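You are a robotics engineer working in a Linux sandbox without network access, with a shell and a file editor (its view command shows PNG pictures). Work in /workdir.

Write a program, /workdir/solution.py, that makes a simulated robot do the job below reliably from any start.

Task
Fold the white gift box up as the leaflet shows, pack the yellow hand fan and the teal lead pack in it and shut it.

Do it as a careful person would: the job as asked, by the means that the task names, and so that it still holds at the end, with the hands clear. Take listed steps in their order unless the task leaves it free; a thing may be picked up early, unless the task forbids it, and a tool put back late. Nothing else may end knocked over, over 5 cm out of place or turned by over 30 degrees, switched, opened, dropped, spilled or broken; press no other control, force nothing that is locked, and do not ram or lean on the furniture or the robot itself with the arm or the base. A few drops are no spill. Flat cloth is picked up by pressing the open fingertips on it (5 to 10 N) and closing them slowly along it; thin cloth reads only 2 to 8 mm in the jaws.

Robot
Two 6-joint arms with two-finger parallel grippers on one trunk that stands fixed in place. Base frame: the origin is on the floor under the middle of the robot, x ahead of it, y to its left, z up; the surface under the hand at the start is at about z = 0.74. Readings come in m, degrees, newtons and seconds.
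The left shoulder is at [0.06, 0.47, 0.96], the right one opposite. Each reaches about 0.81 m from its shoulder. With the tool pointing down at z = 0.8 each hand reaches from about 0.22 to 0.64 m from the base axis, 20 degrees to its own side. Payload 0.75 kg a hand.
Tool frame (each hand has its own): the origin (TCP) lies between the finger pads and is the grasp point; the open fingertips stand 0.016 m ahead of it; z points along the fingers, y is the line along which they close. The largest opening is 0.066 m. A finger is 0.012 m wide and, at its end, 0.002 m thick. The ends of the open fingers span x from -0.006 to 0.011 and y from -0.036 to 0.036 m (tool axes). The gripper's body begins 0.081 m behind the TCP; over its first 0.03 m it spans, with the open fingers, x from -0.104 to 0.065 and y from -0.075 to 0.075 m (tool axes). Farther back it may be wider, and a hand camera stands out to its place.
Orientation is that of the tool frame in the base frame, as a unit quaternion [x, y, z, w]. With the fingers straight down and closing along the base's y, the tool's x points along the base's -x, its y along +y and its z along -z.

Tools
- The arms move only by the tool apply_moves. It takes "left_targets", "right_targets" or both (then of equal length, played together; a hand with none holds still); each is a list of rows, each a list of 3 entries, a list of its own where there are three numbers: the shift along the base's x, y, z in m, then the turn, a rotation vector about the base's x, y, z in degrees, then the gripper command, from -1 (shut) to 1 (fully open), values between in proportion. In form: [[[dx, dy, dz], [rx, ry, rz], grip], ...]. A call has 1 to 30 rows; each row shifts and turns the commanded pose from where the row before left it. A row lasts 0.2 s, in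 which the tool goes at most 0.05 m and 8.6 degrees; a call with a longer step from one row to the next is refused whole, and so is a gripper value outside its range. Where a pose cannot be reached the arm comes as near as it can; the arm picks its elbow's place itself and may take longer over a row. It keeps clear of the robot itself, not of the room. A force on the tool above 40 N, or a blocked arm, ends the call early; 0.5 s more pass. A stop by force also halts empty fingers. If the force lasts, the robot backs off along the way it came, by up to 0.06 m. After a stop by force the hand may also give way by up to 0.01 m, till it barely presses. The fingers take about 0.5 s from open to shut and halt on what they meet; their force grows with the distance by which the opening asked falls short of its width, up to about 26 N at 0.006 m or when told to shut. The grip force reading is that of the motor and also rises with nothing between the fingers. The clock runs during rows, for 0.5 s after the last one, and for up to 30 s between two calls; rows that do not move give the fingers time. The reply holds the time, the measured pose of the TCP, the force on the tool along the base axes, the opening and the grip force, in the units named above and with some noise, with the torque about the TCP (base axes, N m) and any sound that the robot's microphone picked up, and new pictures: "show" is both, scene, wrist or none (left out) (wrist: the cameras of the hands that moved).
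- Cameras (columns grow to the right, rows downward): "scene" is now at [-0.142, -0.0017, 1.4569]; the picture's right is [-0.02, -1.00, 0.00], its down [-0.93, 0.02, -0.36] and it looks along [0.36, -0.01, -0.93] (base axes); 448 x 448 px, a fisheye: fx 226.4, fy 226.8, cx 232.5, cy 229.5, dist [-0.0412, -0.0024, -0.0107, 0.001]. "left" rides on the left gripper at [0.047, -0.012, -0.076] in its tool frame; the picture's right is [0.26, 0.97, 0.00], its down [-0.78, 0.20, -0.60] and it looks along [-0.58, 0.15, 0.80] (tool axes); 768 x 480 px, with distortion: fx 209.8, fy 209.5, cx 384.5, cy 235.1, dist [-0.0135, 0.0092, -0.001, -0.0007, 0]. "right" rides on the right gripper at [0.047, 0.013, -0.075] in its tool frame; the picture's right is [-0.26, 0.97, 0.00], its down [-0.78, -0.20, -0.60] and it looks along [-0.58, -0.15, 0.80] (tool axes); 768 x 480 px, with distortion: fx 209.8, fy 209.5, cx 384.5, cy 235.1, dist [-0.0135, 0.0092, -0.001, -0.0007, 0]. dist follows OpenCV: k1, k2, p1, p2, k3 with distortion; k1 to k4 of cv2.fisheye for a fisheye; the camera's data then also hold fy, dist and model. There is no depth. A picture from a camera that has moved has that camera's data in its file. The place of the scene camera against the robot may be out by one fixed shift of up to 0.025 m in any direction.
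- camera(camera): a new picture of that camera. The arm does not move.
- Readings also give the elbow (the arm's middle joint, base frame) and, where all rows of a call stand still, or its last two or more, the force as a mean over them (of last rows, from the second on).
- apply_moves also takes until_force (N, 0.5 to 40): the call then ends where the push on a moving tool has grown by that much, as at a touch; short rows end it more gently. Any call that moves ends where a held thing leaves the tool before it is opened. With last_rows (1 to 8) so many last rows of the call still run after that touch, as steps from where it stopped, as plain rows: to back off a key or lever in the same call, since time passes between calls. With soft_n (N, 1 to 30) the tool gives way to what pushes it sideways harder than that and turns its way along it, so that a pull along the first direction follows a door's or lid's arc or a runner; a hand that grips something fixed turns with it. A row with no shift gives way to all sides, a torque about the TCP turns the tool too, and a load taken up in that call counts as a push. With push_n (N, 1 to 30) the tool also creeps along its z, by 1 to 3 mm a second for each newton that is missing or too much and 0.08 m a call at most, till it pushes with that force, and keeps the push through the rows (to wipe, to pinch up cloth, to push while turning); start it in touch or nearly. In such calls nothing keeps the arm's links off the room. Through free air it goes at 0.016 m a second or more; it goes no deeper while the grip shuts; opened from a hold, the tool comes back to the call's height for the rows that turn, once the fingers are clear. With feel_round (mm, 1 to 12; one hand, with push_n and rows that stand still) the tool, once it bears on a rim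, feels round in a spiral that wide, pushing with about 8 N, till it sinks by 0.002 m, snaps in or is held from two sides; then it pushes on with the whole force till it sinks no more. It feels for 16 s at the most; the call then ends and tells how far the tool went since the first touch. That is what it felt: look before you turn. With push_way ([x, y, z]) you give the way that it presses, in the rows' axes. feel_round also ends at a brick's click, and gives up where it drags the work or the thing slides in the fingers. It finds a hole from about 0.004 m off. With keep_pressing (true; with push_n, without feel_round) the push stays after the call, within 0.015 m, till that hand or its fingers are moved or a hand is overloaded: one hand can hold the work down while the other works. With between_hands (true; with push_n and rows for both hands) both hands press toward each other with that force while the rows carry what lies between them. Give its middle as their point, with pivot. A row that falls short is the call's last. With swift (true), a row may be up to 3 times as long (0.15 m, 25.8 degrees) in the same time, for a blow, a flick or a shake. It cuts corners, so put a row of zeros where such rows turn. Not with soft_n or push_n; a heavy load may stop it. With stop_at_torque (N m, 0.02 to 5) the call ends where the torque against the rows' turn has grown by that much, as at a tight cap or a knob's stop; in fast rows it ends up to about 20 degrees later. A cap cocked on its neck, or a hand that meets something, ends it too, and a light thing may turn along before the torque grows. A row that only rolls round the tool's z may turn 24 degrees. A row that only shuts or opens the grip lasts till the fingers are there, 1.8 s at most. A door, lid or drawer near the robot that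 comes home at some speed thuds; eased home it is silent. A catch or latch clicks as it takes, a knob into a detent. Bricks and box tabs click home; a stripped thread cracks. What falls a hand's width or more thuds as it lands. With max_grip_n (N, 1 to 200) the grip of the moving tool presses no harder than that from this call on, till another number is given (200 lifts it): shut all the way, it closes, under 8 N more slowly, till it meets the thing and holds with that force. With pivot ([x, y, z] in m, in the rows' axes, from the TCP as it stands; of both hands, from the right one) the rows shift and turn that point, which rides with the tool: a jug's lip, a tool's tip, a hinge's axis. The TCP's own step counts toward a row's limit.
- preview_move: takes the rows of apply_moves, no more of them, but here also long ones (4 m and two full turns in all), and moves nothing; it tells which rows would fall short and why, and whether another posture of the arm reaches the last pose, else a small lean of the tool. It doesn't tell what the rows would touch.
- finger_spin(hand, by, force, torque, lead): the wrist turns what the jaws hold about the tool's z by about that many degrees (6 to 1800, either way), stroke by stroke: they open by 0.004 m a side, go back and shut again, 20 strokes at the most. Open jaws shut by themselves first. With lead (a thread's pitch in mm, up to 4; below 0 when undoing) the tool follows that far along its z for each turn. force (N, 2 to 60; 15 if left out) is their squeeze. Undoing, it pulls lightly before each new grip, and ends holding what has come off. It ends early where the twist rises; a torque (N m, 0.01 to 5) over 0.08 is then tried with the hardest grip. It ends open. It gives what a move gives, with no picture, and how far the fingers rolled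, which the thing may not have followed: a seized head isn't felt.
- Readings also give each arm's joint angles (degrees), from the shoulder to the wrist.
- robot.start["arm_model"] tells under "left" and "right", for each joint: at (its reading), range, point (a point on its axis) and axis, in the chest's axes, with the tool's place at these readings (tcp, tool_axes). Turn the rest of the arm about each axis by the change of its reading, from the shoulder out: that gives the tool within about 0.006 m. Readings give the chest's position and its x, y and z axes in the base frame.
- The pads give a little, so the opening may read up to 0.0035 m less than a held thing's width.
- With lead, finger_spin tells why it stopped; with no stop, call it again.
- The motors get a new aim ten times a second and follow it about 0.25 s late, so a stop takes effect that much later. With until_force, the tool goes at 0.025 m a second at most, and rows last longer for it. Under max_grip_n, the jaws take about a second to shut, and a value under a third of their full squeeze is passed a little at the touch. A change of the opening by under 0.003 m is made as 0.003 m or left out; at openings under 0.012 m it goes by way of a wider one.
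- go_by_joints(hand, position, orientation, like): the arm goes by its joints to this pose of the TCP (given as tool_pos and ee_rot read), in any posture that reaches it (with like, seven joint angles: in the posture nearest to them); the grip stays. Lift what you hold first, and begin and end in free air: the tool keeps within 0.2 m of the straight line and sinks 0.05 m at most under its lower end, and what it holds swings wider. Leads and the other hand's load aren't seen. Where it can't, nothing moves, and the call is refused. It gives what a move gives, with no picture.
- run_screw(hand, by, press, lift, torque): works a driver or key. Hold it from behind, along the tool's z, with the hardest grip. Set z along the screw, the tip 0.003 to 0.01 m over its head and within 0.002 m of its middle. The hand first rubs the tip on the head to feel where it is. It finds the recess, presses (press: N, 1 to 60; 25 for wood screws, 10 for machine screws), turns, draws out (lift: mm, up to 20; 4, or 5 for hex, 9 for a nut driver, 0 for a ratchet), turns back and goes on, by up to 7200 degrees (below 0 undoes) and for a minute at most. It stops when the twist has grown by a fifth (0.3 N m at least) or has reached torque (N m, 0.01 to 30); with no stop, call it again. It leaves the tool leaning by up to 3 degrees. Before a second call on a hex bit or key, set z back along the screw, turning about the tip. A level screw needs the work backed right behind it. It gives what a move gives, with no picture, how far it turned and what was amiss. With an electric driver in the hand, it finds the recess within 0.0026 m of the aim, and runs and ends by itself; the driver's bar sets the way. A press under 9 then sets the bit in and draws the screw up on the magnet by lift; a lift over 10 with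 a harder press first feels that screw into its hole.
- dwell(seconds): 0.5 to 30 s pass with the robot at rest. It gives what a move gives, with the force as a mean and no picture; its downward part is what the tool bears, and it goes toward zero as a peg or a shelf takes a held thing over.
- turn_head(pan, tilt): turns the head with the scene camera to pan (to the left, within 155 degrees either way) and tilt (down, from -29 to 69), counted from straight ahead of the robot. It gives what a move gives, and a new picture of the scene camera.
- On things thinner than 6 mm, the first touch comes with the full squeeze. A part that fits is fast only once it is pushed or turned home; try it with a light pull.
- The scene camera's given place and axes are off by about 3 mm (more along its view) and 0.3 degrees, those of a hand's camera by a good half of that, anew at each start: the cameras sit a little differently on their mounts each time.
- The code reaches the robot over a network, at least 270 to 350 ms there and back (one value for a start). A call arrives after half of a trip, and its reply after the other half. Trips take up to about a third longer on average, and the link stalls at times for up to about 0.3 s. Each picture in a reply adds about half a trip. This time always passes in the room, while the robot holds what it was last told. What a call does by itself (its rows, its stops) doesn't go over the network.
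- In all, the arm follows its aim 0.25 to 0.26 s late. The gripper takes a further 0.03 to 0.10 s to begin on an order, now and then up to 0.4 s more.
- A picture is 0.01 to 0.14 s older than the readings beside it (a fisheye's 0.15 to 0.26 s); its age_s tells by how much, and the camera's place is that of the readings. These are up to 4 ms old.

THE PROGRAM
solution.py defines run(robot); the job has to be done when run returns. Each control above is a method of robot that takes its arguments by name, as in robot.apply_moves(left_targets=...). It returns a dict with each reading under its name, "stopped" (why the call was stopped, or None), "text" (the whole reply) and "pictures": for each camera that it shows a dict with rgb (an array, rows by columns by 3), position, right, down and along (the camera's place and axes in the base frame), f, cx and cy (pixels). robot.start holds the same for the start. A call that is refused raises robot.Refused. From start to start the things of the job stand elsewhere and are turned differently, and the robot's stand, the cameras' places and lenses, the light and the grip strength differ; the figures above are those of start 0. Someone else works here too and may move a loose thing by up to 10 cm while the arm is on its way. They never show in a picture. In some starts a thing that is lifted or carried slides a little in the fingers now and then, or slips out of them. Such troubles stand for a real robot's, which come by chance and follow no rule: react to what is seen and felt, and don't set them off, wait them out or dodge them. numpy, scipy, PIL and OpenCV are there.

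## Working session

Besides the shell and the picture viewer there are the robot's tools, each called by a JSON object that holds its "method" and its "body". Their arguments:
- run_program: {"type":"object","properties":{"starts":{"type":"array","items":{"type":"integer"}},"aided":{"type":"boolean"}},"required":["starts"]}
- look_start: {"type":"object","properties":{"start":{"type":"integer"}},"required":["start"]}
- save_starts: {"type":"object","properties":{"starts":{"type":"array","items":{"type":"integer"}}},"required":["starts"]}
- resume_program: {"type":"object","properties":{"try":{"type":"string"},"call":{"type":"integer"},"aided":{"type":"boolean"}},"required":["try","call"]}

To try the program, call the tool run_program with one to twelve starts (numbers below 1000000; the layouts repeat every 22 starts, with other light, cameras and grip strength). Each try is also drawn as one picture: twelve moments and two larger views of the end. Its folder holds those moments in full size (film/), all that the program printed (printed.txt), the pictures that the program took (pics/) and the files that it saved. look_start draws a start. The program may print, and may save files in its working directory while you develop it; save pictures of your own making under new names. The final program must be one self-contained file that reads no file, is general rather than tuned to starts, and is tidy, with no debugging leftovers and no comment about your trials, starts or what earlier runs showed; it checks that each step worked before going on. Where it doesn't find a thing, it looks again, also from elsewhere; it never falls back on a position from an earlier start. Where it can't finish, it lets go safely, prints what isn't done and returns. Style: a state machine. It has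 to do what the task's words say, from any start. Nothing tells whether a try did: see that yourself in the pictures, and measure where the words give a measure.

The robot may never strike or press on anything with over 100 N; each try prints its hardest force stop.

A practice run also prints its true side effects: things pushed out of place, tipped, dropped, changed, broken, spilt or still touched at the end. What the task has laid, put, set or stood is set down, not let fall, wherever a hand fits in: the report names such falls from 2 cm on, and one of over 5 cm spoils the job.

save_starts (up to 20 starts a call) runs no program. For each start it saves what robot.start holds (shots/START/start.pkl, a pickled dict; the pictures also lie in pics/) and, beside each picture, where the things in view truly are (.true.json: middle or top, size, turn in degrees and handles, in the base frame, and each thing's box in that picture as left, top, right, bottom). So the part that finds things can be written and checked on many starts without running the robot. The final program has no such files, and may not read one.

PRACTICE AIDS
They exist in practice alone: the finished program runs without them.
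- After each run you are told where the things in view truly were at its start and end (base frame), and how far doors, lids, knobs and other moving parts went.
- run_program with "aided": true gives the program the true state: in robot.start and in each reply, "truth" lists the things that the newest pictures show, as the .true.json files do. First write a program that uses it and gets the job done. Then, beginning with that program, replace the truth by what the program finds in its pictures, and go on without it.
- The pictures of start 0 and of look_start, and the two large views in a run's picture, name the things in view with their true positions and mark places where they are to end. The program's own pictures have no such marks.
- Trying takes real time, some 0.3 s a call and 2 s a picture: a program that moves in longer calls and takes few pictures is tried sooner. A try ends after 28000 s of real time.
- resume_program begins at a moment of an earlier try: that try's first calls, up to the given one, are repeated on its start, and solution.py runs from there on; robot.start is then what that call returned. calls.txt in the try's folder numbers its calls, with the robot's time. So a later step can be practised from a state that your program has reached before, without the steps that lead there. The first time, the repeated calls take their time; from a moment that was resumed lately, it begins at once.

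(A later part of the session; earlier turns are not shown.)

```bash
cd /workdir/dev && cat p1_arm.py p2_box.py
```

```text
"""Fold the white gift box, pack the hand fan and the lead pack in it, and shut it."""
import cv2
import numpy as np
from scipy.spatial.transform import Rotation

# ---------------------------------------------------------------- geometry and kinematics
# Lengths are in mm and angles in degrees throughout; only the robot's own calls use metres.

HANDS = ('left', 'right')
SIDE = {'left': 1, 'right': -1}
OTHER = {'left': 'right', 'right': 'left'}
TABLE = 740.0
UP = np.array([0.0, 0.0, 1.0])
TIP = np.array([2.5, 0.0, 16.0])            # middle of the shut fingertips in the tool frame
UPPER_ARM = np.array([59.55, 0.0, 300.0])
FOREARM, WRIST = 300.0, 199.8
JOINT_MIN = np.array([-175, -104, 14, -175, -105, -175])
JOINT_MAX = np.array([175, 70, 178, 175, 126, 175])


def sin(a):
    return np.sin(np.radians(a))


def cos(a):
    return np.cos(np.radians(a))


def atan2(y, x):
    return np.degrees(np.arctan2(y, x))


def wrap(a):
    return (a + 180) % 360 - 180


def unit(v):
    v = np.asarray(v, float)
    return v / (np.linalg.norm(v, axis=-1, keepdims=True) + 1e-12)


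def rot_x(a):
    return np.array([[1, 0, 0], [0, cos(a), -sin(a)], [0, sin(a), cos(a)]])


def rot_y(a):
    return np.array([[cos(a), 0, sin(a)], [0, 1, 0], [-sin(a), 0, cos(a)]])


def rot_z(a):
    return np.array([[cos(a), -sin(a), 0], [sin(a), cos(a), 0], [0, 0, 1]])


def to_matrix(v):
    return Rotation.from_rotvec(v, degrees=True).as_matrix()


def to_vector(R):
    return Rotation.from_matrix(R).as_rotvec(degrees=True)


def tool_axes(along, closing):
    """Tool orientation with the fingers along one direction and closing as near as can be along another."""
    z = unit(along)
    y = unit(closing - z * np.dot(closing, z))
    return np.array([np.cross(y, z), y, z]).T


def shoulder(hand):
    return np.array([60.0, 470.0 * SIDE[hand], 960.0])


def chain(hand, q):
    """Elbow, wrist, tool orientation and the six joint axes."""
    s = SIDE[hand]
    waist = rot_z(-s * q[0])
    upper = waist @ rot_y(q[1])
    fore = upper @ rot_y(q[2])
    rolled = fore @ rot_z(-s * q[3])
    R = rolled @ rot_y(q[4]) @ rot_z(-s * q[5])
    elbow = shoulder(hand) + upper @ UPPER_ARM
    axes = [-s * UP, waist[:, 1], waist[:, 1], -s * fore[:, 2], rolled[:, 1], -s * R[:, 2]]
    return elbow, elbow + fore[:, 2] * FOREARM, R, axes


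def forward(hand, q):
    _, wrist, R, _ = chain(hand, q)
    return wrist + R[:, 2] * WRIST, R


def inverse(hand, p, R, near):
    """Joint angles for a TCP pose, in the wrist posture nearest to `near`; None if it is out of reach."""
    s = SIDE[hand]
    w = p - R[:, 2] * WRIST - shoulder(hand)
    upper, offset = np.linalg.norm(UPPER_ARM), atan2(UPPER_ARM[0], UPPER_ARM[2])
    c = (w @ w - upper ** 2 - FOREARM ** 2) / (2 * upper * FOREARM)
    if abs(c) > 1:
        return None
    bend, waist = np.degrees(np.arccos(c)), atan2(w[1], w[0])
    lift = atan2(np.hypot(w[0], w[1]), w[2]) - atan2(FOREARM * sin(bend), upper + FOREARM * c) - offset
    M = (rot_z(waist) @ rot_y(lift + bend + offset)).T @ R
    pitch = np.degrees(np.arccos(np.clip(M[2, 2], -1, 1)))
    roll, spin = -s * atan2(M[1, 2], M[0, 2]), -s * atan2(M[2, 1], -M[2, 0])
    arm = [-s * waist, lift, bend + offset]
    postures = [np.array(arm + [roll, pitch, spin]), np.array(arm + [wrap(roll + 180), -pitch, wrap(spin + 180)])]
    return min(postures, key=lambda q: np.abs(q - near).sum())


def motor_aim(hand, q, lean):
    """The aim under which the soft joints come to rest at q; lean (-1 to 1) is the way each one last turned."""
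    elbow, wrist, R, axes = chain(hand, q)
    origins = [shoulder(hand)] * 2 + [elbow] + [wrist] * 3
    weights = (((origins[0] + elbow) / 2, 7.8, 2), ((elbow + wrist) / 2, 7.8, 3), (wrist + R[:, 2] * 80, 8.8, 6))
    load = np.array([sum(axes[j] @ np.cross(at - origins[j], -UP) * n for at, n, upto in weights if j < upto)
                     for j in range(6)]) / 1000
    friction = np.array([0.11, 0.15 + 0.14 * abs(load[1]), 0.33, 0.13, 0.23, 0.18])
    return q + friction * lean - load * [0, 0.19, 0.13, 0.6, 0.3, 0]


# ---------------------------------------------------------------- the box
# Box frame: origin under the middle of the floor, x toward the lid, y to the left.

CARD = 1.5
HALF_W, HALF_L, HEIGHT = 53.5, 118.2, 75.0


def _panels():
    """name -> (parent, point on the hinge, way the flat panel runs from the hinge, outline)."""
    def both(half):
        return half + [(x, -y) for x, y in half[::-1]]

    ear = [(126.5, 116), (124.5, 139), (112.5, 164), (58, 164), (55.3, 160), (55.3, 116)]
    wing = [(229, 110), (204, 175.5), (175, 175.5), (158, 165), (146, 152), (136, 137), (131, 123), (129.5, 110)]
    panels = {
        'floor': (None, (0, 0), (0, 0), both([(-53.5, 118.2), (53.5, 118.2)])),
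        'front': ('floor', (-53.5, 0), (-1, 0), both([(-128.5, 116), (-53.5, 116)])),
        'back': ('floor', (53.5, 0), (1, 0), both([(53.5, 116), (128.5, 116)])),
        'lid': ('back', (128.5, 0), (1, 0), both([(128.5, 110), (233, 110)])),
        'flap': ('lid', (233, 0), (1, 0), both([(233, 106.5), (281, 106.5), (296, 100), (302.5, 85)])),
    }
    for hand, s in SIDE.items():
        for name, parent, y, outline in (
                ('front ear', 'front', 116, [(-x, y) for x, y in ear]),
                ('back ear', 'back', 116, ear),
                ('wing', 'lid', 110, wing),
                ('outer', 'floor', 118.2, [(-54, 118.2), (-54, 193.3), (54, 193.3), (54, 118.2)]),
                ('top', hand + ' outer', 193.3, [(-51.5, 193.3), (-51.5, 198), (51.5, 198), (51.5, 193.3)]),
                ('inner', hand + ' top', 198, [(-51, 198), (-48.5, 271.5), (48.5, 271.5), (51, 198)])):
            panels[hand + ' ' + name] = (parent, (0, s * y), (0, s), [(x, s * y) for x, y in outline])
    return {name: (parent, np.array([*hinge, 0.0]), np.array([*out, 0.0]), np.array(outline, float))
            for name, (parent, hinge, out, outline) in panels.items()}


PANELS = _panels()
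NAMES = list(PANELS)
FOLDS = NAMES[1:]


def _edge_samples():
    """Points along the panels' edges: panel number, place, outward direction and whether it is a cut edge."""
    rows = []
    for i, (parent, hinge, out, outline) in enumerate(PANELS.values()):
        children = [p for p in PANELS.values() if p[0] == NAMES[i]]
        for a, b in zip(outline, np.roll(outline, -1, axis=0)):
            length = np.linalg.norm(b - a)
            normal = unit([b[1] - a[1], a[0] - b[0]])
            normal *= np.sign(normal @ (a - outline.mean(0)))
            if length < 10:
                continue
            for t in np.arange(3, length - 2, 5) / length:
                at = a + t * (b - a)
                crease = any(abs((at - h[:2]) @ o[:2]) < 0.5 and o.any() for _, h, o, _ in children + [PANELS[NAMES[i]]])
                notch = at[0] < -128 and abs(at[1]) < 12
                tab = abs(at[1]) > 271 and 17 < abs(at[0]) < 39
                if not notch and not tab:
                    rows.append((i, *at, *normal, not crease))
    rows = np.array(rows)
    flat = np.zeros((len(rows), 1))
    return rows[:, 0].astype(int), np.c_[rows[:, 1:3], flat], np.c_[rows[:, 3:5], flat], rows[:, 5] > 0


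EDGE_PANEL, EDGE_AT, EDGE_OUT, EDGE_CUT = _edge_samples()


def lineage(name):
    return [name] + lineage(PANELS[name][0]) if name else []


CARRIES = np.array([[fold in lineage(name) for fold in FOLDS] for name in NAMES])


class Box:
    """Where the box lies (x, y, yaw) and how far each crease is folded."""

    def __init__(self, place, folds=None):
        self.place = np.array(place, float)
        self.folds = dict(folds or dict.fromkeys(FOLDS, 0.0))

    def copy(self):
        return Box(self.place, self.folds)

    @property
    def axes(self):
        return rot_z(self.place[2])

    def point(self, x, y, z):
        return self.axes @ [x, y, z] + [self.place[0], self.place[1], TABLE]

    def local(self, p):
        return (p - self.point(0, 0, 0)) @ self.axes

    def frames(self):
        """name -> (R, t) that takes a point of the flat blank's middle plane to the room."""
        frames = {'floor': (self.axes, self.point(0, 0, CARD / 2))}
        for name in FOLDS:
            parent, hinge, out, _ = PANELS[name]
            R, t = frames[parent]
            turn = (rot_y(-out[0] * self.folds[name]) if out[0] else rot_x(out[1] * self.folds[name]))
            frames[name] = (R @ turn, t + R @ (hinge - turn @ hinge))
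        return frames


def first_hit(frames, origin, through):
    """How far each ray from origin goes till it meets card, as a share of the way to its point `through`."""
    nearest = np.full(len(through), np.inf)
    for name, (R, t) in frames.items():
        start, way = (origin - t) @ R, (through - origin) @ R
        share = -start[2] / np.where(np.abs(way[:, 2]) < 1e-9, 1e-9, way[:, 2])
        at = start[:2] + share[:, None] * way[:, :2]
        outline = PANELS[name][3]
        side = np.roll(outline, -1, axis=0) - outline
        cross = side[:, 0] * (at[:, 1:] - outline[:, 1]) - side[:, 1] * (at[:, :1] - outline[:, 0])
        inside = ((cross >= 0).all(1) | (cross <= 0).all(1)) & (share > 0)
        nearest = np.where(inside, np.minimum(nearest, share), nearest)
    return nearest
```

```bash
cd /workdir/dev && cat p3_see.py p4_move.py
```

```text
# ---------------------------------------------------------------- seeing

def is_mat(c):
    return (c[..., 1] > 1.3 * c[..., 0] + 3) & (c[..., 1] > 1.02 * c[..., 2]) & (c[..., 0] < 95)


def is_card(c, white):
    return (c[..., 0] > 0.78 * c[..., 1]) & (c[..., 2] > 0.68 * c[..., 1]) & (c[..., 1] > 0.36 * white)


class View:
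    """One picture, with the camera's pose as it was read and as it is reckoned to be."""

    def __init__(self, name, reply):
        picture = reply['pictures'][name]
        self.name, self.lens = name, picture
        self.rgb = cv2.GaussianBlur(np.asarray(picture['rgb'], np.float32), (0, 0), 0.7)
        u, _, v = np.linalg.svd(np.array([picture['right'], picture['down'], picture['along']]).T)
        self.read = (np.array(picture['position']) * 1000, u @ v)
        self.at, self.axes = self.read
        self.joints = joint_readings(reply, name) if name in HANDS else None
        self.slack = np.zeros(6)
        self.white = 170.0

    def corrected(self, error):
        """The camera's pose, given the errors of the joints' zeros and of its mount."""
        at, axes = self.read
        if self.joints is None:
            return at + error[:3], to_matrix(error[3:]) @ axes
        p0, R0 = forward(self.name, self.joints)
        p, R = forward(self.name, self.joints + error[:6])
        return p + R @ ((at - p0) @ R0 + error[6:9]), R @ to_matrix(error[9:]) @ R0.T @ axes

    def locate(self, error):
        at, axes = self.corrected(error)
        self.at, self.axes = at + self.slack[:3], to_matrix(self.slack[3:]) @ axes

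    def pixels(self, points):
        return self.through_lens((np.asarray(points) - self.at) @ self.axes)

    def through_lens(self, q):
        d = self.lens['dist']
        if self.lens['model'] == 'fisheye':
            r = np.hypot(q[..., 0], q[..., 1]) + 1e-9
            angle = np.arctan2(r, q[..., 2])
            k = angle * np.polyval([d[3], d[2], d[1], d[0], 1], angle ** 2) / r
            x, y = q[..., 0] * k, q[..., 1] * k
        else:
            depth = np.maximum(q[..., 2], 0.01)
            a, b = q[..., 0] / depth, q[..., 1] / depth
            r2 = np.minimum(a * a + b * b, 9)
            k = np.polyval([d[4], d[1], d[0], 1], r2)
            x = a * k + 2 * d[2] * a * b + d[3] * (r2 + 2 * a * a)
            y = b * k + d[2] * (r2 + 2 * b * b) + 2 * d[3] * a * b
        return np.stack([self.lens['cx'] + self.lens['f'] * x, self.lens['cy'] + self.lens['fy'] * y], -1)

    def colours(self, pixels):
        pixels = np.clip(pixels, -50, 2000).astype(np.float32)
        return cv2.remap(self.rgb, pixels[..., 0], pixels[..., 1], cv2.INTER_LINEAR)

    def from_above(self, xs, ys, height):
        x, y = np.meshgrid(xs, ys, indexing='ij')
        return self.colours(self.pixels(np.stack([x, y, np.full_like(x, TABLE + height)], -1)))


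def joint_readings(reply, hand):
    return np.array(reply[hand + '_joint angles'])[[0, 1, 3, 4, 5, 6]]


def find_blank(view):
    """Rough place of the flat blank in a picture of the scene camera, or None."""
    step, reach = 4.0, 85
    xs, ys = np.arange(-200, 1000, step), np.arange(-700, 700, step)
    top = view.from_above(xs, ys, CARD)
    mat = is_mat(top)
    card = is_card(top, 170) & (cv2.blur(mat.astype(np.float32), (61, 61)) > 0.03)
    evidence = card.astype(np.float32) - mat
    best = (0.45, None)
    for yaw in range(-180, 180, 3):
        shape = np.zeros((2 * reach + 1, 2 * reach + 1), np.uint8)
        for *_, outline in PANELS.values():
            cv2.fillPoly(shape, [np.round((outline @ rot_z(yaw)[:2, :2].T)[:, ::-1] / step + reach).astype(np.int32)], 1)
        pattern = 2.0 * shape - cv2.dilate(shape, np.ones((13, 13)))
        score = cv2.matchTemplate(evidence, pattern.astype(np.float32), cv2.TM_CCORR) / np.abs(pattern).sum()
        i, j = np.unravel_index(score.argmax(), score.shape)
        if score[i, j] > best[0]:
            best = (score[i, j], Box([xs[i + reach], ys[j + reach], yaw]))
    return best[1]


def fingertip_pixels(views):
    """The near corners of the two open fingertips, from several pictures of one hand's camera."""
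    view = views[0]
    lightest = np.max([v.rgb[..., 1] for v in views], axis=0)
    found = []
    for s in (1, -1):
        guess = np.round(fingertip_guess(view, s, np.zeros(12))).astype(int)
        patch = lightest[guess[1] - 16:guess[1] + 17, guess[0] - 16:guess[0] + 17]
        patch = cv2.resize(patch, None, fx=4, fy=4, interpolation=cv2.INTER_LINEAR)
        dark, light = np.percentile(patch, (4, 70))
        v, u = np.nonzero(patch < (dark + light) / 2)
        outward = (-0.7 * s, -0.7) if s * SIDE[view.name] < 0 else (-0.25 * s, -0.97)
        k = np.argmax(u * outward[0] + v * outward[1])
        clear = light > 2.2 * dark and 4 < u[k] < 128 and 4 < v[k] < 128
        found.append(guess - 16 + (np.array([u[k], v[k]]) + 0.5) / 4 - 0.5 if clear else None)
    return found


def fingertip_guess(view, s, error):
    p, R = forward(view.name, view.joints + error[:6])
    at, axes = view.corrected(error)
    return view.through_lens((p + R @ [8.5, 33.0 * s, 16.0] - at) @ axes)


def model_edges(view, frames):
    """The edge samples in view: their numbers, places, pixels, pixel normals, and whether card lies behind."""
    R = np.array([frames[name][0] for name in NAMES])[EDGE_PANEL]
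    at = np.einsum('nij,nj->ni', R, EDGE_AT) + np.array([frames[name][1] for name in NAMES])[EDGE_PANEL]
    out, face = np.einsum('nij,nj->ni', R, EDGE_OUT), R[:, :, 2]
    facing = (face * unit(view.at - at)).sum(1)
    at = at + face * np.sign(facing)[:, None] * CARD / 2
    pixel = view.pixels(at)
    along = unit(view.pixels(at + np.cross(face, out)) - pixel)
    normal = view.pixels(at + out) - pixel
    normal = unit(normal - along * (normal * along).sum(1)[:, None])
    height, width = view.rgb.shape[:2]
    distance = np.linalg.norm(at - view.at, axis=1)
    seen = ((np.abs(facing) > 0.12) & ((at - view.at) @ view.axes[:, 2] > 0.3 * distance)
            & (pixel > 4).all(1) & (pixel < [width - 5, height - 5]).all(1))
    k = np.nonzero(seen)[0]
    aside = unit(out[k] - unit(at[k] - view.at) * (out[k] * unit(at[k] - view.at)).sum(1)[:, None]) * 3
    hidden = first_hit(frames, view.at, at[k]) < 1 - 8 / distance[k]
    behind = first_hit(frames, view.at, at[k] + aside) < np.inf
    k, behind = k[~hidden], behind[~hidden]
    return k, at[k], pixel[k], normal[k], behind


def match_edges(view, frames, reach):
    """For each edge sample, where the picture shows the edge: number, place, normal and miss in pixels."""
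    k, at, pixel, normal, behind = model_edges(view, frames)
    k, at, pixel, normal = k[~behind], at[~behind], pixel[~behind], normal[~behind]
    if not len(k):
        return k, at, normal, np.zeros(0)
    steps = np.arange(-reach - 4, reach + 4.1, 0.5)
    profile = view.colours(pixel[:, None] + steps[:, None] * normal[:, None])
    drop = profile[:, 6:-10, 0] - profile[:, 10:-6, 0]
    drop *= is_card(profile[:, :-16], view.white) & is_mat(profile[:, 16:])
    rows, best = np.arange(len(k)), drop.argmax(1)
    good = (drop[rows, best] > 15) & (best > 0) & (best < drop.shape[1] - 1)
    best = np.clip(best, 1, drop.shape[1] - 2)
    a, b, c = drop[rows, best - 1], drop[rows, best], drop[rows, best + 1]
    miss = steps[8:-8][best] + 0.25 * (a - c) / np.minimum(a - 2 * b + c, -1e-6) * ((a > 0) & (c > 0))
    return k[good], at[good], normal[good], miss[good]


class Sight:
    """Fits the box model to pictures, and learns on the way how far the arms and cameras are out."""

    PRIOR = {'left': [1.5, 1.5, 1.5, 3, 3, 3, 2, 2, 2, 0.25, 0.25, 0.25], 'scene': [15, 15, 15, 0.3, 0.3, 0.3]}
    PRIOR['right'] = PRIOR['left']
    SLACK = np.array([0.7, 0.7, 0.7, 0.12, 0.12, 0.12])

    def __init__(self):
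        self.error = {name: np.zeros(len(prior)) for name, prior in self.PRIOR.items()}
        self.fingertips = {}

    def _camera_slope(self, view):
        """How the camera's pose changes with each error."""
        error = self.error[view.name]
        at, axes = view.corrected(error)
        moved = [view.corrected(error + 0.01 * e) for e in np.eye(len(error))]
        return np.array([np.r_[a - at, to_vector(R @ axes.T)] for a, R in moved]).T / 0.01

    def _fingertip_rows(self, hand):
        view, found = self.fingertips[hand]
        error = self.error[hand]
        for s, pixel in zip((1, -1), found):
            if pixel is not None:
                guess = fingertip_guess(view, s, error)
                yield np.array([fingertip_guess(view, s, error + 0.01 * e) - guess for e in np.eye(12)]).T / 0.01, pixel - guess

    def fit(self, views, box, reaches, place_doubt=(30, 30, 10), fold_doubt=None, learn=False):
        """Moves box onto the pictures. Gives the edge points that agree, per panel."""
        start, fold_doubt = box.copy(), fold_doubt or {}
        names = list(self.PRIOR) if learn else []
        doubt = [place_doubt, [fold_doubt.get(name, 0.01) for name in FOLDS]]
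        doubt += [self.PRIOR[name] for name in names] + [self.SLACK] * len(views)
        ends = np.cumsum([len(d) for d in doubt])
        span = [slice(end - len(d), end) for end, d in zip(ends, doubt)]
        weight = 1 / np.concatenate(doubt) ** 2
        for reach in reaches:
            off = [box.place - start.place, [box.folds[name] - start.folds[name] for name in FOLDS]]
            off = np.concatenate(off + [self.error[name] for name in names] + [v.slack for v in views])
            frames, slopes, misses, panels = box.frames(), [], [], []
            for view, own in zip(views, span[-len(views):]):
                view.locate(self.error[view.name])
                k, at, normal, miss = match_edges(view, frames, reach)
                pixel = view.pixels(at)
                shift = np.stack([((view.pixels(at + 0.1 * e) - pixel) * normal).sum(1) / 0.1 for e in np.eye(3)], 1)

                def turn(centre):
                    return np.radians(np.cross(at - centre, shift))

                slope = np.zeros((len(k), len(off)))
                slope[:, :3] = np.c_[shift[:, :2], turn(box.point(0, 0, 0))[:, 2]]
                for j, name in enumerate(FOLDS):
                    R, t = frames[name]
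                    axis = R @ np.cross(PANELS[name][2], UP)
                    slope[:, 3 + j] = turn(R @ PANELS[name][1] + t) @ axis * CARRIES[EDGE_PANEL[k], j]
                slope[:, own] = -np.c_[shift, turn(view.at)]
                if learn:
                    slope[:, span[2 + names.index(view.name)]] = slope[:, own] @ self._camera_slope(view)
                slopes.append(slope), misses.append(miss), panels.append(EDGE_PANEL[k])
            slope, miss, panels = np.vstack(slopes), np.concatenate(misses), np.concatenate(panels)
            fixed, pull = np.diag(weight), -weight * off
            for hand in self.fingertips if learn else ():
                block = span[2 + names.index(hand)]
                for rows, gap in self._fingertip_rows(hand):
                    fixed[block, block] += rows.T @ rows / 0.7 ** 2
                    pull[block] += rows.T @ gap / 0.7 ** 2
            step = np.zeros(len(off))
            for scale in np.geomspace(reach, max(reach / 8, 0.6), 6):
                trust = 1 / (1 + ((miss - slope @ step) / scale) ** 2) ** 2
                step = np.linalg.solve(fixed + (slope.T * trust) @ slope, pull + slope.T @ (trust * miss))
            box.place += step[:3]
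            for name, change in zip(FOLDS, step[span[1]]):
                box.folds[name] += change
            for name, block in zip(names, span[2:]):
                self.error[name] = self.error[name] + step[block]
            for view, own in zip(views, span[-len(views):]):
                view.slack = view.slack + step[own]
        for view in views:
            view.locate(self.error[view.name])
        agree = panels[np.abs(miss - slope @ step) < 1.2]
        return {name: int((agree == i).sum()) for i, name in enumerate(NAMES)}


# ---------------------------------------------------------------- moving

class Trouble(Exception):
    """A step did not go as it should."""


class Pose:
    """Middle of the fingertips, tool axes, opening of the jaws, and the force that the tips are to exert."""

    def __init__(self, tip, axes, gap=0.0, force=(0, 0, 0)):
        self.tip, self.axes, self.gap, self.force = np.array(tip, float), axes, gap, np.array(force, float)

    def but(self, by=(0, 0, 0), **changes):
        pose = Pose(**{**vars(self), **changes})
        pose.tip = pose.tip + by
        return pose

    def toward(self, goal, share):
        turn = to_matrix(to_vector(goal.axes @ self.axes.T) * share)
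        return Pose(self.tip + (goal.tip - self.tip) * share, turn @ self.axes,
                    self.gap + (goal.gap - self.gap) * share, self.force + (goal.force - self.force) * share)

    def joints(self, hand, near):
        return inverse(hand, self.tip - self.axes @ TIP, self.axes, near)


def levers(hand, q):
    """Torque about each joint (N m) for each newton at the fingertips."""
    elbow, wrist, R, axes = chain(hand, q)
    tip = wrist + R @ (TIP + [0, 0, WRIST])
    return np.cross(axes, tip - np.array([shoulder(hand)] * 2 + [elbow] + [wrist] * 3)) / 1000


class Arms:
    """Moves the fingertips to true poses, allowing for the soft joints and the errors of their readings."""

    STIFFNESS = np.radians([43, 265, 227, 10, 37, 10])      # N m a degree
    FRICTION = np.array([0.1, 4.6, 1.3, 0.04, 0.15, 0.04])  # N m

    def __init__(self, robot):
        self.robot, self.reply, self.sight = robot, robot.start, Sight()
        self.aim, self.goal, self.lean = {}, {}, {}
        self.trim = {hand: np.zeros(6) for hand in HANDS}
        for hand in HANDS:
            self.take_over(hand, self.gap(hand))

    def call(self, control, **arguments):
        reply = getattr(self.robot, control)(**arguments)
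        self.reply = {**self.reply, 'pictures': {}, **reply}
        return self.reply

    def read_pose(self, hand):
        return np.array(self.reply[hand + '_tool_pos']) * 1000, Rotation.from_quat(self.reply[hand + '_ee_rot']).as_matrix()

    def offsets(self, hand):
        return self.sight.error[hand][:6]

    def joints(self, hand):
        q = joint_readings(self.reply, hand)
        exact = inverse(hand, *self.read_pose(hand), q)
        return (q if exact is None or np.abs(exact - q).max() > 2 else exact) + self.offsets(hand)

    def gap(self, hand):
        return self.reply[hand + '_width'] * 1000

    def pose(self, hand):
        p, R = forward(hand, self.joints(hand))
        return Pose(p + R @ TIP, R, self.gap(hand))

    def felt(self, hand):
        """The force that the fingertips exert, from how far the joints have given way."""
        q = self.joints(hand) - self.offsets(hand)
        aim = inverse(hand, *self.aim[hand], q)
        torque = (aim - self.trim[hand] - motor_aim(hand, q, self.lean[hand])) * self.STIFFNESS
        return np.linalg.lstsq(levers(hand, q) / self.FRICTION[:, None], torque / self.FRICTION, rcond=None)[0]

    def take_over(self, hand, gap):
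        self.aim[hand], self.goal[hand], self.lean[hand] = self.read_pose(hand), self.pose(hand).but(gap=gap), np.zeros(6)

    def jump(self, hand, pose):
        """Goes to a pose in free air by the joints."""
        q = pose.joints(hand, [60, 20, 90, 0, 60, 60])
        p, R = forward(hand, q - self.offsets(hand))
        self.call('go_by_joints', hand=hand, position=(p / 1000).tolist(), orientation=Rotation.from_matrix(R).as_quat().tolist())
        self.take_over(hand, self.goal[hand].gap)
        self.aim[hand] = (p, R)

    def _row(self, hand, pose, q):
        """The row that takes the aim on to pose, and the joints there."""
        after = pose.joints(hand, q)
        if after is None:
            raise Trouble(f'the {hand} hand cannot reach {pose.tip.round()}')
        self.lean[hand] = np.clip(self.lean[hand] + (after - q) / 0.04, -1, 1)
        aim = motor_aim(hand, after - self.offsets(hand), self.lean[hand]) + self.trim[hand]
        p, R = forward(hand, aim + levers(hand, after) @ pose.force / self.STIFFNESS)
        shift, turn = p - self.aim[hand][0], to_vector(R @ self.aim[hand][1].T)
        share = min(1, 49 / (np.linalg.norm(shift) + 1e-9), 8.5 / (np.linalg.norm(turn) + 1e-9))
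        self.aim[hand] = (self.aim[hand][0] + shift * share, to_matrix(turn * share) @ self.aim[hand][1])
        return [(shift * share / 1000).tolist(), (turn * share).tolist(), float(np.clip(pose.gap / 33 - 1, -1, 1))], after

    def move(self, paths, step=30, turn=7, rest=0, show='none', **options):
        """Takes each hand in paths through its poses, by at most step mm and turn degrees in 0.2 s."""
        paths = {hand: path if isinstance(path, list) else [path] for hand, path in paths.items()}
        rows = {hand: [] for hand in paths}
        q = {hand: self.goal[hand].joints(hand, self.joints(hand)) for hand in paths}
        for i in range(max(map(len, paths.values()))):
            legs = {hand: (self.goal[hand], path[min(i, len(path) - 1)]) for hand, path in paths.items()}
            count = 1 + int(max(max(np.linalg.norm(b.tip - a.tip) / step, np.linalg.norm(b.force - a.force) / 4,
                                    np.linalg.norm(to_vector(b.axes @ a.axes.T)) / turn) for a, b in legs.values()) - 1e-6)
            for hand, (a, b) in legs.items():
                for k in range(1, count + 1):
                    row, q[hand] = self._row(hand, a.toward(b, k / count), q[hand])
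                    rows[hand].append(row)
                self.goal[hand] = b
        for hand in paths:
            rows[hand] += [[[0, 0, 0], [0, 0, 0], rows[hand][-1][2]]] * rest
        total = len(rows[hand])
        for first in range(0, total, 30):
            targets = {hand + '_targets': rows[hand][first:first + 30] for hand in paths}
            self.call('apply_moves', show=show if first + 30 >= total else 'none', **targets, **options)
            if self.reply['stopped'] or 'out of reach' in self.reply['text']:
                for hand in paths:
                    self.take_over(hand, self.goal[hand].gap)
                return False
        return True

    def settle(self, *hands):
        """In free air: learns what the joints fall short by, and makes up for it from now on."""
        for hand in hands:
            q = self.joints(hand)
            self.trim[hand] = self.trim[hand] + 0.7 * (self.goal[hand].joints(hand, q) - q)

    def view(self, camera):
        if camera not in self.reply['pictures']:
            self.call('camera', camera=camera)
        view = View(camera, self.reply)
        view.locate(self.sight.error[camera])
        return view
```

```bash
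cd /workdir/dev && cat dbg.py x0.py x4.py
```

```text
import pickle,time,traceback
np.set_printoptions(precision=1,suppress=True,linewidth=200)
def short(n): return n if ' ' not in n else ''.join(w[0] for w in n.split())
TN={'back wall':'back','front wall':'front','lid':'lid','tuck flap':'flap'}
for _h in HANDS:
    for a,b in(('front ear','front ear'),('back ear','back ear'),('lid wing','wing'),('outer wall','outer'),('wall top','top'),('inner wall','inner')): TN[_h+' '+a]=_h+' '+b
class Dbg(Arms):
    def __init__(s,robot):
        s.n0=0; s.log=[]; s.tag=''; s.quiet=False; s.tf={}; s.tb=None; s.last=None; s.tt={}
        Arms.__init__(s,robot); s.t0=time.time(); s.truth(robot.start)
    def truth(s,r):
        for t in r.get('truth') or []:
            n=t['name'].replace('white gift box','').strip(); s.tt[n]=t
            if 'now' in t: s.tf[TN.get(n,n)]=t['now']
            if n=='': s.tb=(round(t['centre'][0]*1000),round(t['centre'][1]*1000),t['yaw']+90,t.get('tilt'))
    def tstr(s): return '%s %s'%(s.tb,' '.join('%s=%.0f'%(short(n),v) for n,v in sorted(s.tf.items()) if abs(v)>0.6))
    def call(s,control,**a):
        r=Arms.call(s,control,**a); s.truth(r)
        s.log.append(dict(tag=s.tag,control=control,r=r,goal={h:vars(g) for h,g in s.goal.items()},error=dict(s.sight.error),tf=dict(s.tf),tb=s.tb,n=s.n0+len(s.log)+1,gauge=getattr(s,'gauge',0),state=pickle.dumps(s.state())))
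        snd=[l for l in r['text'].split('\n') if 'sound' in l or 'click' in l or 'hear' in l or 'reach' in l]
        if snd or r['stopped']: print('  !!',r['stopped'],snd)
        return r
    def move(s,paths,tag=None,**k):
        if tag is not None: s.tag=tag
        ok=Arms.move(s,paths,**k)
        if not s.quiet:
            for h in paths:
                p=s.pose(h); b=getattr(s,'box',None); B=b.axes if b else np.eye(3)
                print('#%d'%(s.n0+len(s.log)),s.tag,h[0],'t',s.reply['time_s'],'p',b.local(p.tip) if b else p.tip,'e',(p.tip-s.goal[h].tip)@B,'felt',s.felt(h)@B,'F',np.round(np.array(s.reply[h+'_ft_force'])@B).astype(int),'w%.1f'%p.gap)
        if s.tb and s.tstr()!=s.last: s.last=s.tstr(); print('    T',s.n0+len(s.log),s.tag,s.last)
        return ok
    def state(s):
        d={k:getattr(s,k,None) for k in('aim','lean','trim','tf','tb','gauge')}
        d.update(goal={h:vars(g) for h,g in s.goal.items()},error=s.sight.error,box=vars(s.box) if hasattr(s,'box') else None); return d
    def restore(s,blob,n):
        import base64
        d=pickle.loads(base64.b64decode(blob)); s.n0=n
        for k in('aim','lean','trim','tf','tb','gauge'): setattr(s,k,d[k])
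        s.goal={h:Pose(**g) for h,g in d['goal'].items()}; s.sight.error=d['error']; s.box=Box(**d['box'])
    def done(s):
        pickle.dump(s.log,open('log.pkl','wb')); print('real',time.time()-s.t0)
def run(robot):
    m=Dbg(robot)
    if 'STATE' in globals(): m.restore(*STATE)
    try: body(m)
    except Exception: print(traceback.format_exc())
    finally: m.done()
def down(hand,lean_in=0,lean_out=0,spin=0):
    s=SIDE[hand]
    return rot_x(-s*lean_in)@rot_y(-lean_out)@rot_z(-s*spin)@tool_axes(-UP,np.array([0,1.,0]))
def lean(inward=0,ahead=0): return rot_x(-inward)@rot_y(-ahead)@-UP
def at(box,hand,point,along,closing=(0,1,0),gap=0,finger=0,force=(0,0,0)):
    M=box.axes*[1,SIDE[hand],1]; R=tool_axes(M@along,M@np.array(closing,float)*SIDE[hand])
    return Pose(box.point(0,0,0)+M@point-R[:,1]*SIDE[hand]*finger*gap/2,R,gap,M@force)
def survey(m):
    for h in HANDS: m.jump(h,Pose([330,SIDE[h]*330,960],down(h,0,0,45),66))
    m.call('turn_head',pan=0,tilt=62)
    sv=m.view('scene'); box=find_blank(sv); V=[sv]; m.quiet=True
    y0=np.clip(box.place[1],-60,60)
    for x,y,z,a,b,c in((330,200,900,0,0,80),(420,130,880,35,20,40),(380,130,860,10,-10,0),(310,130,850,30,0,50)):
        m.move({h:Pose([x,y0+SIDE[h]*y,z],down(h,a,b,c),66) for h in HANDS},rest=1,show='wrist')
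        V+=[m.view(h) for h in HANDS]
    for h in HANDS: vs=[v for v in V if v.name==h]; m.sight.fingertips[h]=(vs[0],fingertip_pixels(vs))
    n=m.sight.fit(V,box,(40,30,20,12,6,3,3),learn=True)
    for h in HANDS: m.goal[h]=m.pose(h).but(gap=66)
    print('box',box.place,sum(n.values())); m.quiet=False; m.box=box; m.gauge=box.place-m.tb[:3]
    return box
def follow(m):
    d=np.array(m.tb[:3])+m.gauge-m.box.place
    if np.abs(d).max()>1.5: m.box.place+=d
def above(m,h,z=120): g=m.goal[h]; return g.but(tip=[*g.tip[:2],max(g.tip[2],TABLE+z)],force=(0,0,0))
def hold(m,h,x,y,N=10,tilt=None):
    b=m.box; p=b.point(x,y,CARD); d=(p-shoulder(h))*[1,1,0]; r=np.linalg.norm(d); d=d/r
    tilt=np.clip((r-470)/3.5,10,40) if tilt is None else tilt
    P=Pose(p,tool_axes(d*sin(tilt)-UP*cos(tilt),b.axes[:,1]),0); q=m.quiet; m.quiet=True
    m.move({h:[above(m,h),P.but([0,0,110]),P.but([0,0,8])]},tag='hold')
    m.settle(h)
    m.move({h:[P,P.but(force=[0,0,-N])]},step=4); m.quiet=q
def scoop(m,h,hinge,out,L,a0,a1,N=4,tilt=5,first=True,closing=None):
    b=m.box; o=np.array(out,float); H=np.array([*hinge,0.]); c=o if closing is None else np.array(closing,float)
    def A(a,r,f=0,dz=0): return at(b,h,H+o*r*cos(a)+UP*(r*sin(a)+dz),-o*sin(tilt)-UP*cos(tilt),c,66,np.sign(c@o),f*(-o*cos(a)-UP*sin(a)))
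    P=A(0,L+4); q=m.quiet; m.quiet=True
    if first: m.move({h:[above(m,h),P.but([0,0,110]),P.but([0,0,10])]},tag='app'); m.settle(h)
    else: m.move({h:[A(0,L+8,0,12)]},step=15,tag='app')
    m.move({h:[P,P.but(force=[0,0,-6])]},step=4,tag='land')
    H=H+UP*(m.pose(h).tip[2]-P.tip[2])
    P=A(0,L*cos(a0),N)
    m.move({h:[P.but(force=P.force-UP*4)]+[A(a,L,N,-L*sin(a0)*0.9) for a in np.linspace(a0,a1,int((a1-a0)/10)+2)]},step=4,tag='rise%d'%a1,rest=1,show='wrist' if first else 'none')
    m.move({h:[A(a1,L,0,-L*sin(a0)),A(a1,L+15)]},step=6,tag='release',rest=1); m.quiet=q
def folded(box,hand,**folds):
    b=box.copy()
    for k,v in folds.items(): k=k.replace('_',' '); b.folds[k if k in b.folds else hand+' '+k]=v
    return b
def on(box,hand,panel,point,along,closing,gap=0,finger=0,force=(0,0,0)):
    R,t=box.frames()[panel if panel in PANELS else hand+' '+panel]; M=R*[1,SIDE[hand],1]
    A=tool_axes(M@along,M@np.array(closing,float)*SIDE[hand])
    return Pose(t+M@point-A[:,1]*SIDE[hand]*finger*gap/2,A,gap,(box.axes*[1,SIDE[hand],1])@force)
def spring(length,a): return np.sign(a)*1.9*length/1000*np.radians(min(abs(a),0.41*abs(a)+7.7))
def press(m,h,x,y,N,along,closing=(0,1,0),gap=0):
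    P=at(m.box,h,[x,y,CARD],along,closing,gap); q=m.quiet; m.quiet=True
    m.move({h:[above(m,h),P.but([0,0,110]),P.but([0,0,8])]},tag='hold'); m.settle(h)
    m.move({h:[P,P.but(force=[0,0,-N])]},step=4); m.quiet=q
def zfold(m):
    b=m.box; h='right'; o='left'
    press(m,o,10,0,20,lean(25,0))
    scoop(m,h,(190,110),(0,1,0),65.5,0,25,N=3.5)
    scoop(m,h,(190,110),(0,1,0),65.5,4,85,N=3,tilt=15,first=False); follow(m)
    def G(a,lid,gap=0,w=48,out=0,psi=15,C=0,load=1):
        d=np.array([-sin(psi),-cos(psi),0]); N=load*(spring(232,a)-spring(220,lid-a))/0.075
        B=folded(b,h,back=a,lid=lid-a,wing=w); m.shape=B
        return on(B,h,'wing',np.array([180,132,0])-d*out,d,(0,0,-1),gap,0,N*np.array([-sin(a),0,cos(a)])-C*np.array([cos(a),0,sin(a)]))
    m.move({h:[above(m,h,90),G(0,0,24,out=75),G(0,0,24)]},step=15,tag='in',show='wrist')
    m.move({h:[G(0,0,0)]},tag='pinch',rest=2)
    for a,l,C in((20,15,0),(45,28,1),(70,40,3),(95,48,5),(112,50,9)): m.move({h:G(a,l,C=C)},step=8,turn=4,tag='z%d'%a,rest=1,show='scene' if a==45 else 'none')
    m.move({o:[m.goal[o].but(force=(0,0,0)),m.goal[o].but([-20,30,110],force=(0,0,0)),m.goal[o].but([0,150,130],force=(0,0,0),gap=66)]},tag='leave',show='wrist')
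    for a,l,C in((130,50,7),(148,50,4),(163,50,2)): m.move({h:G(a,l,C=C)},step=8,turn=4,tag='z%d'%a,rest=1)
    m.move({h:[G(140,43,C=3,load=.7),G(115,36,C=3,load=.35),G(88,28,load=0)]},step=10,tag='back',rest=1)
    m.move({h:[G(88,28,load=0,w=0)]},tag='flat',rest=1)
    m.move({h:[G(88,28,load=0,w=20),G(88,28,40,load=0,w=20),G(88,28,40,load=0,w=20,out=80)]},step=15,tag='release',rest=3,show='both')
def body(m):
    b=survey(m); zfold(m)
```

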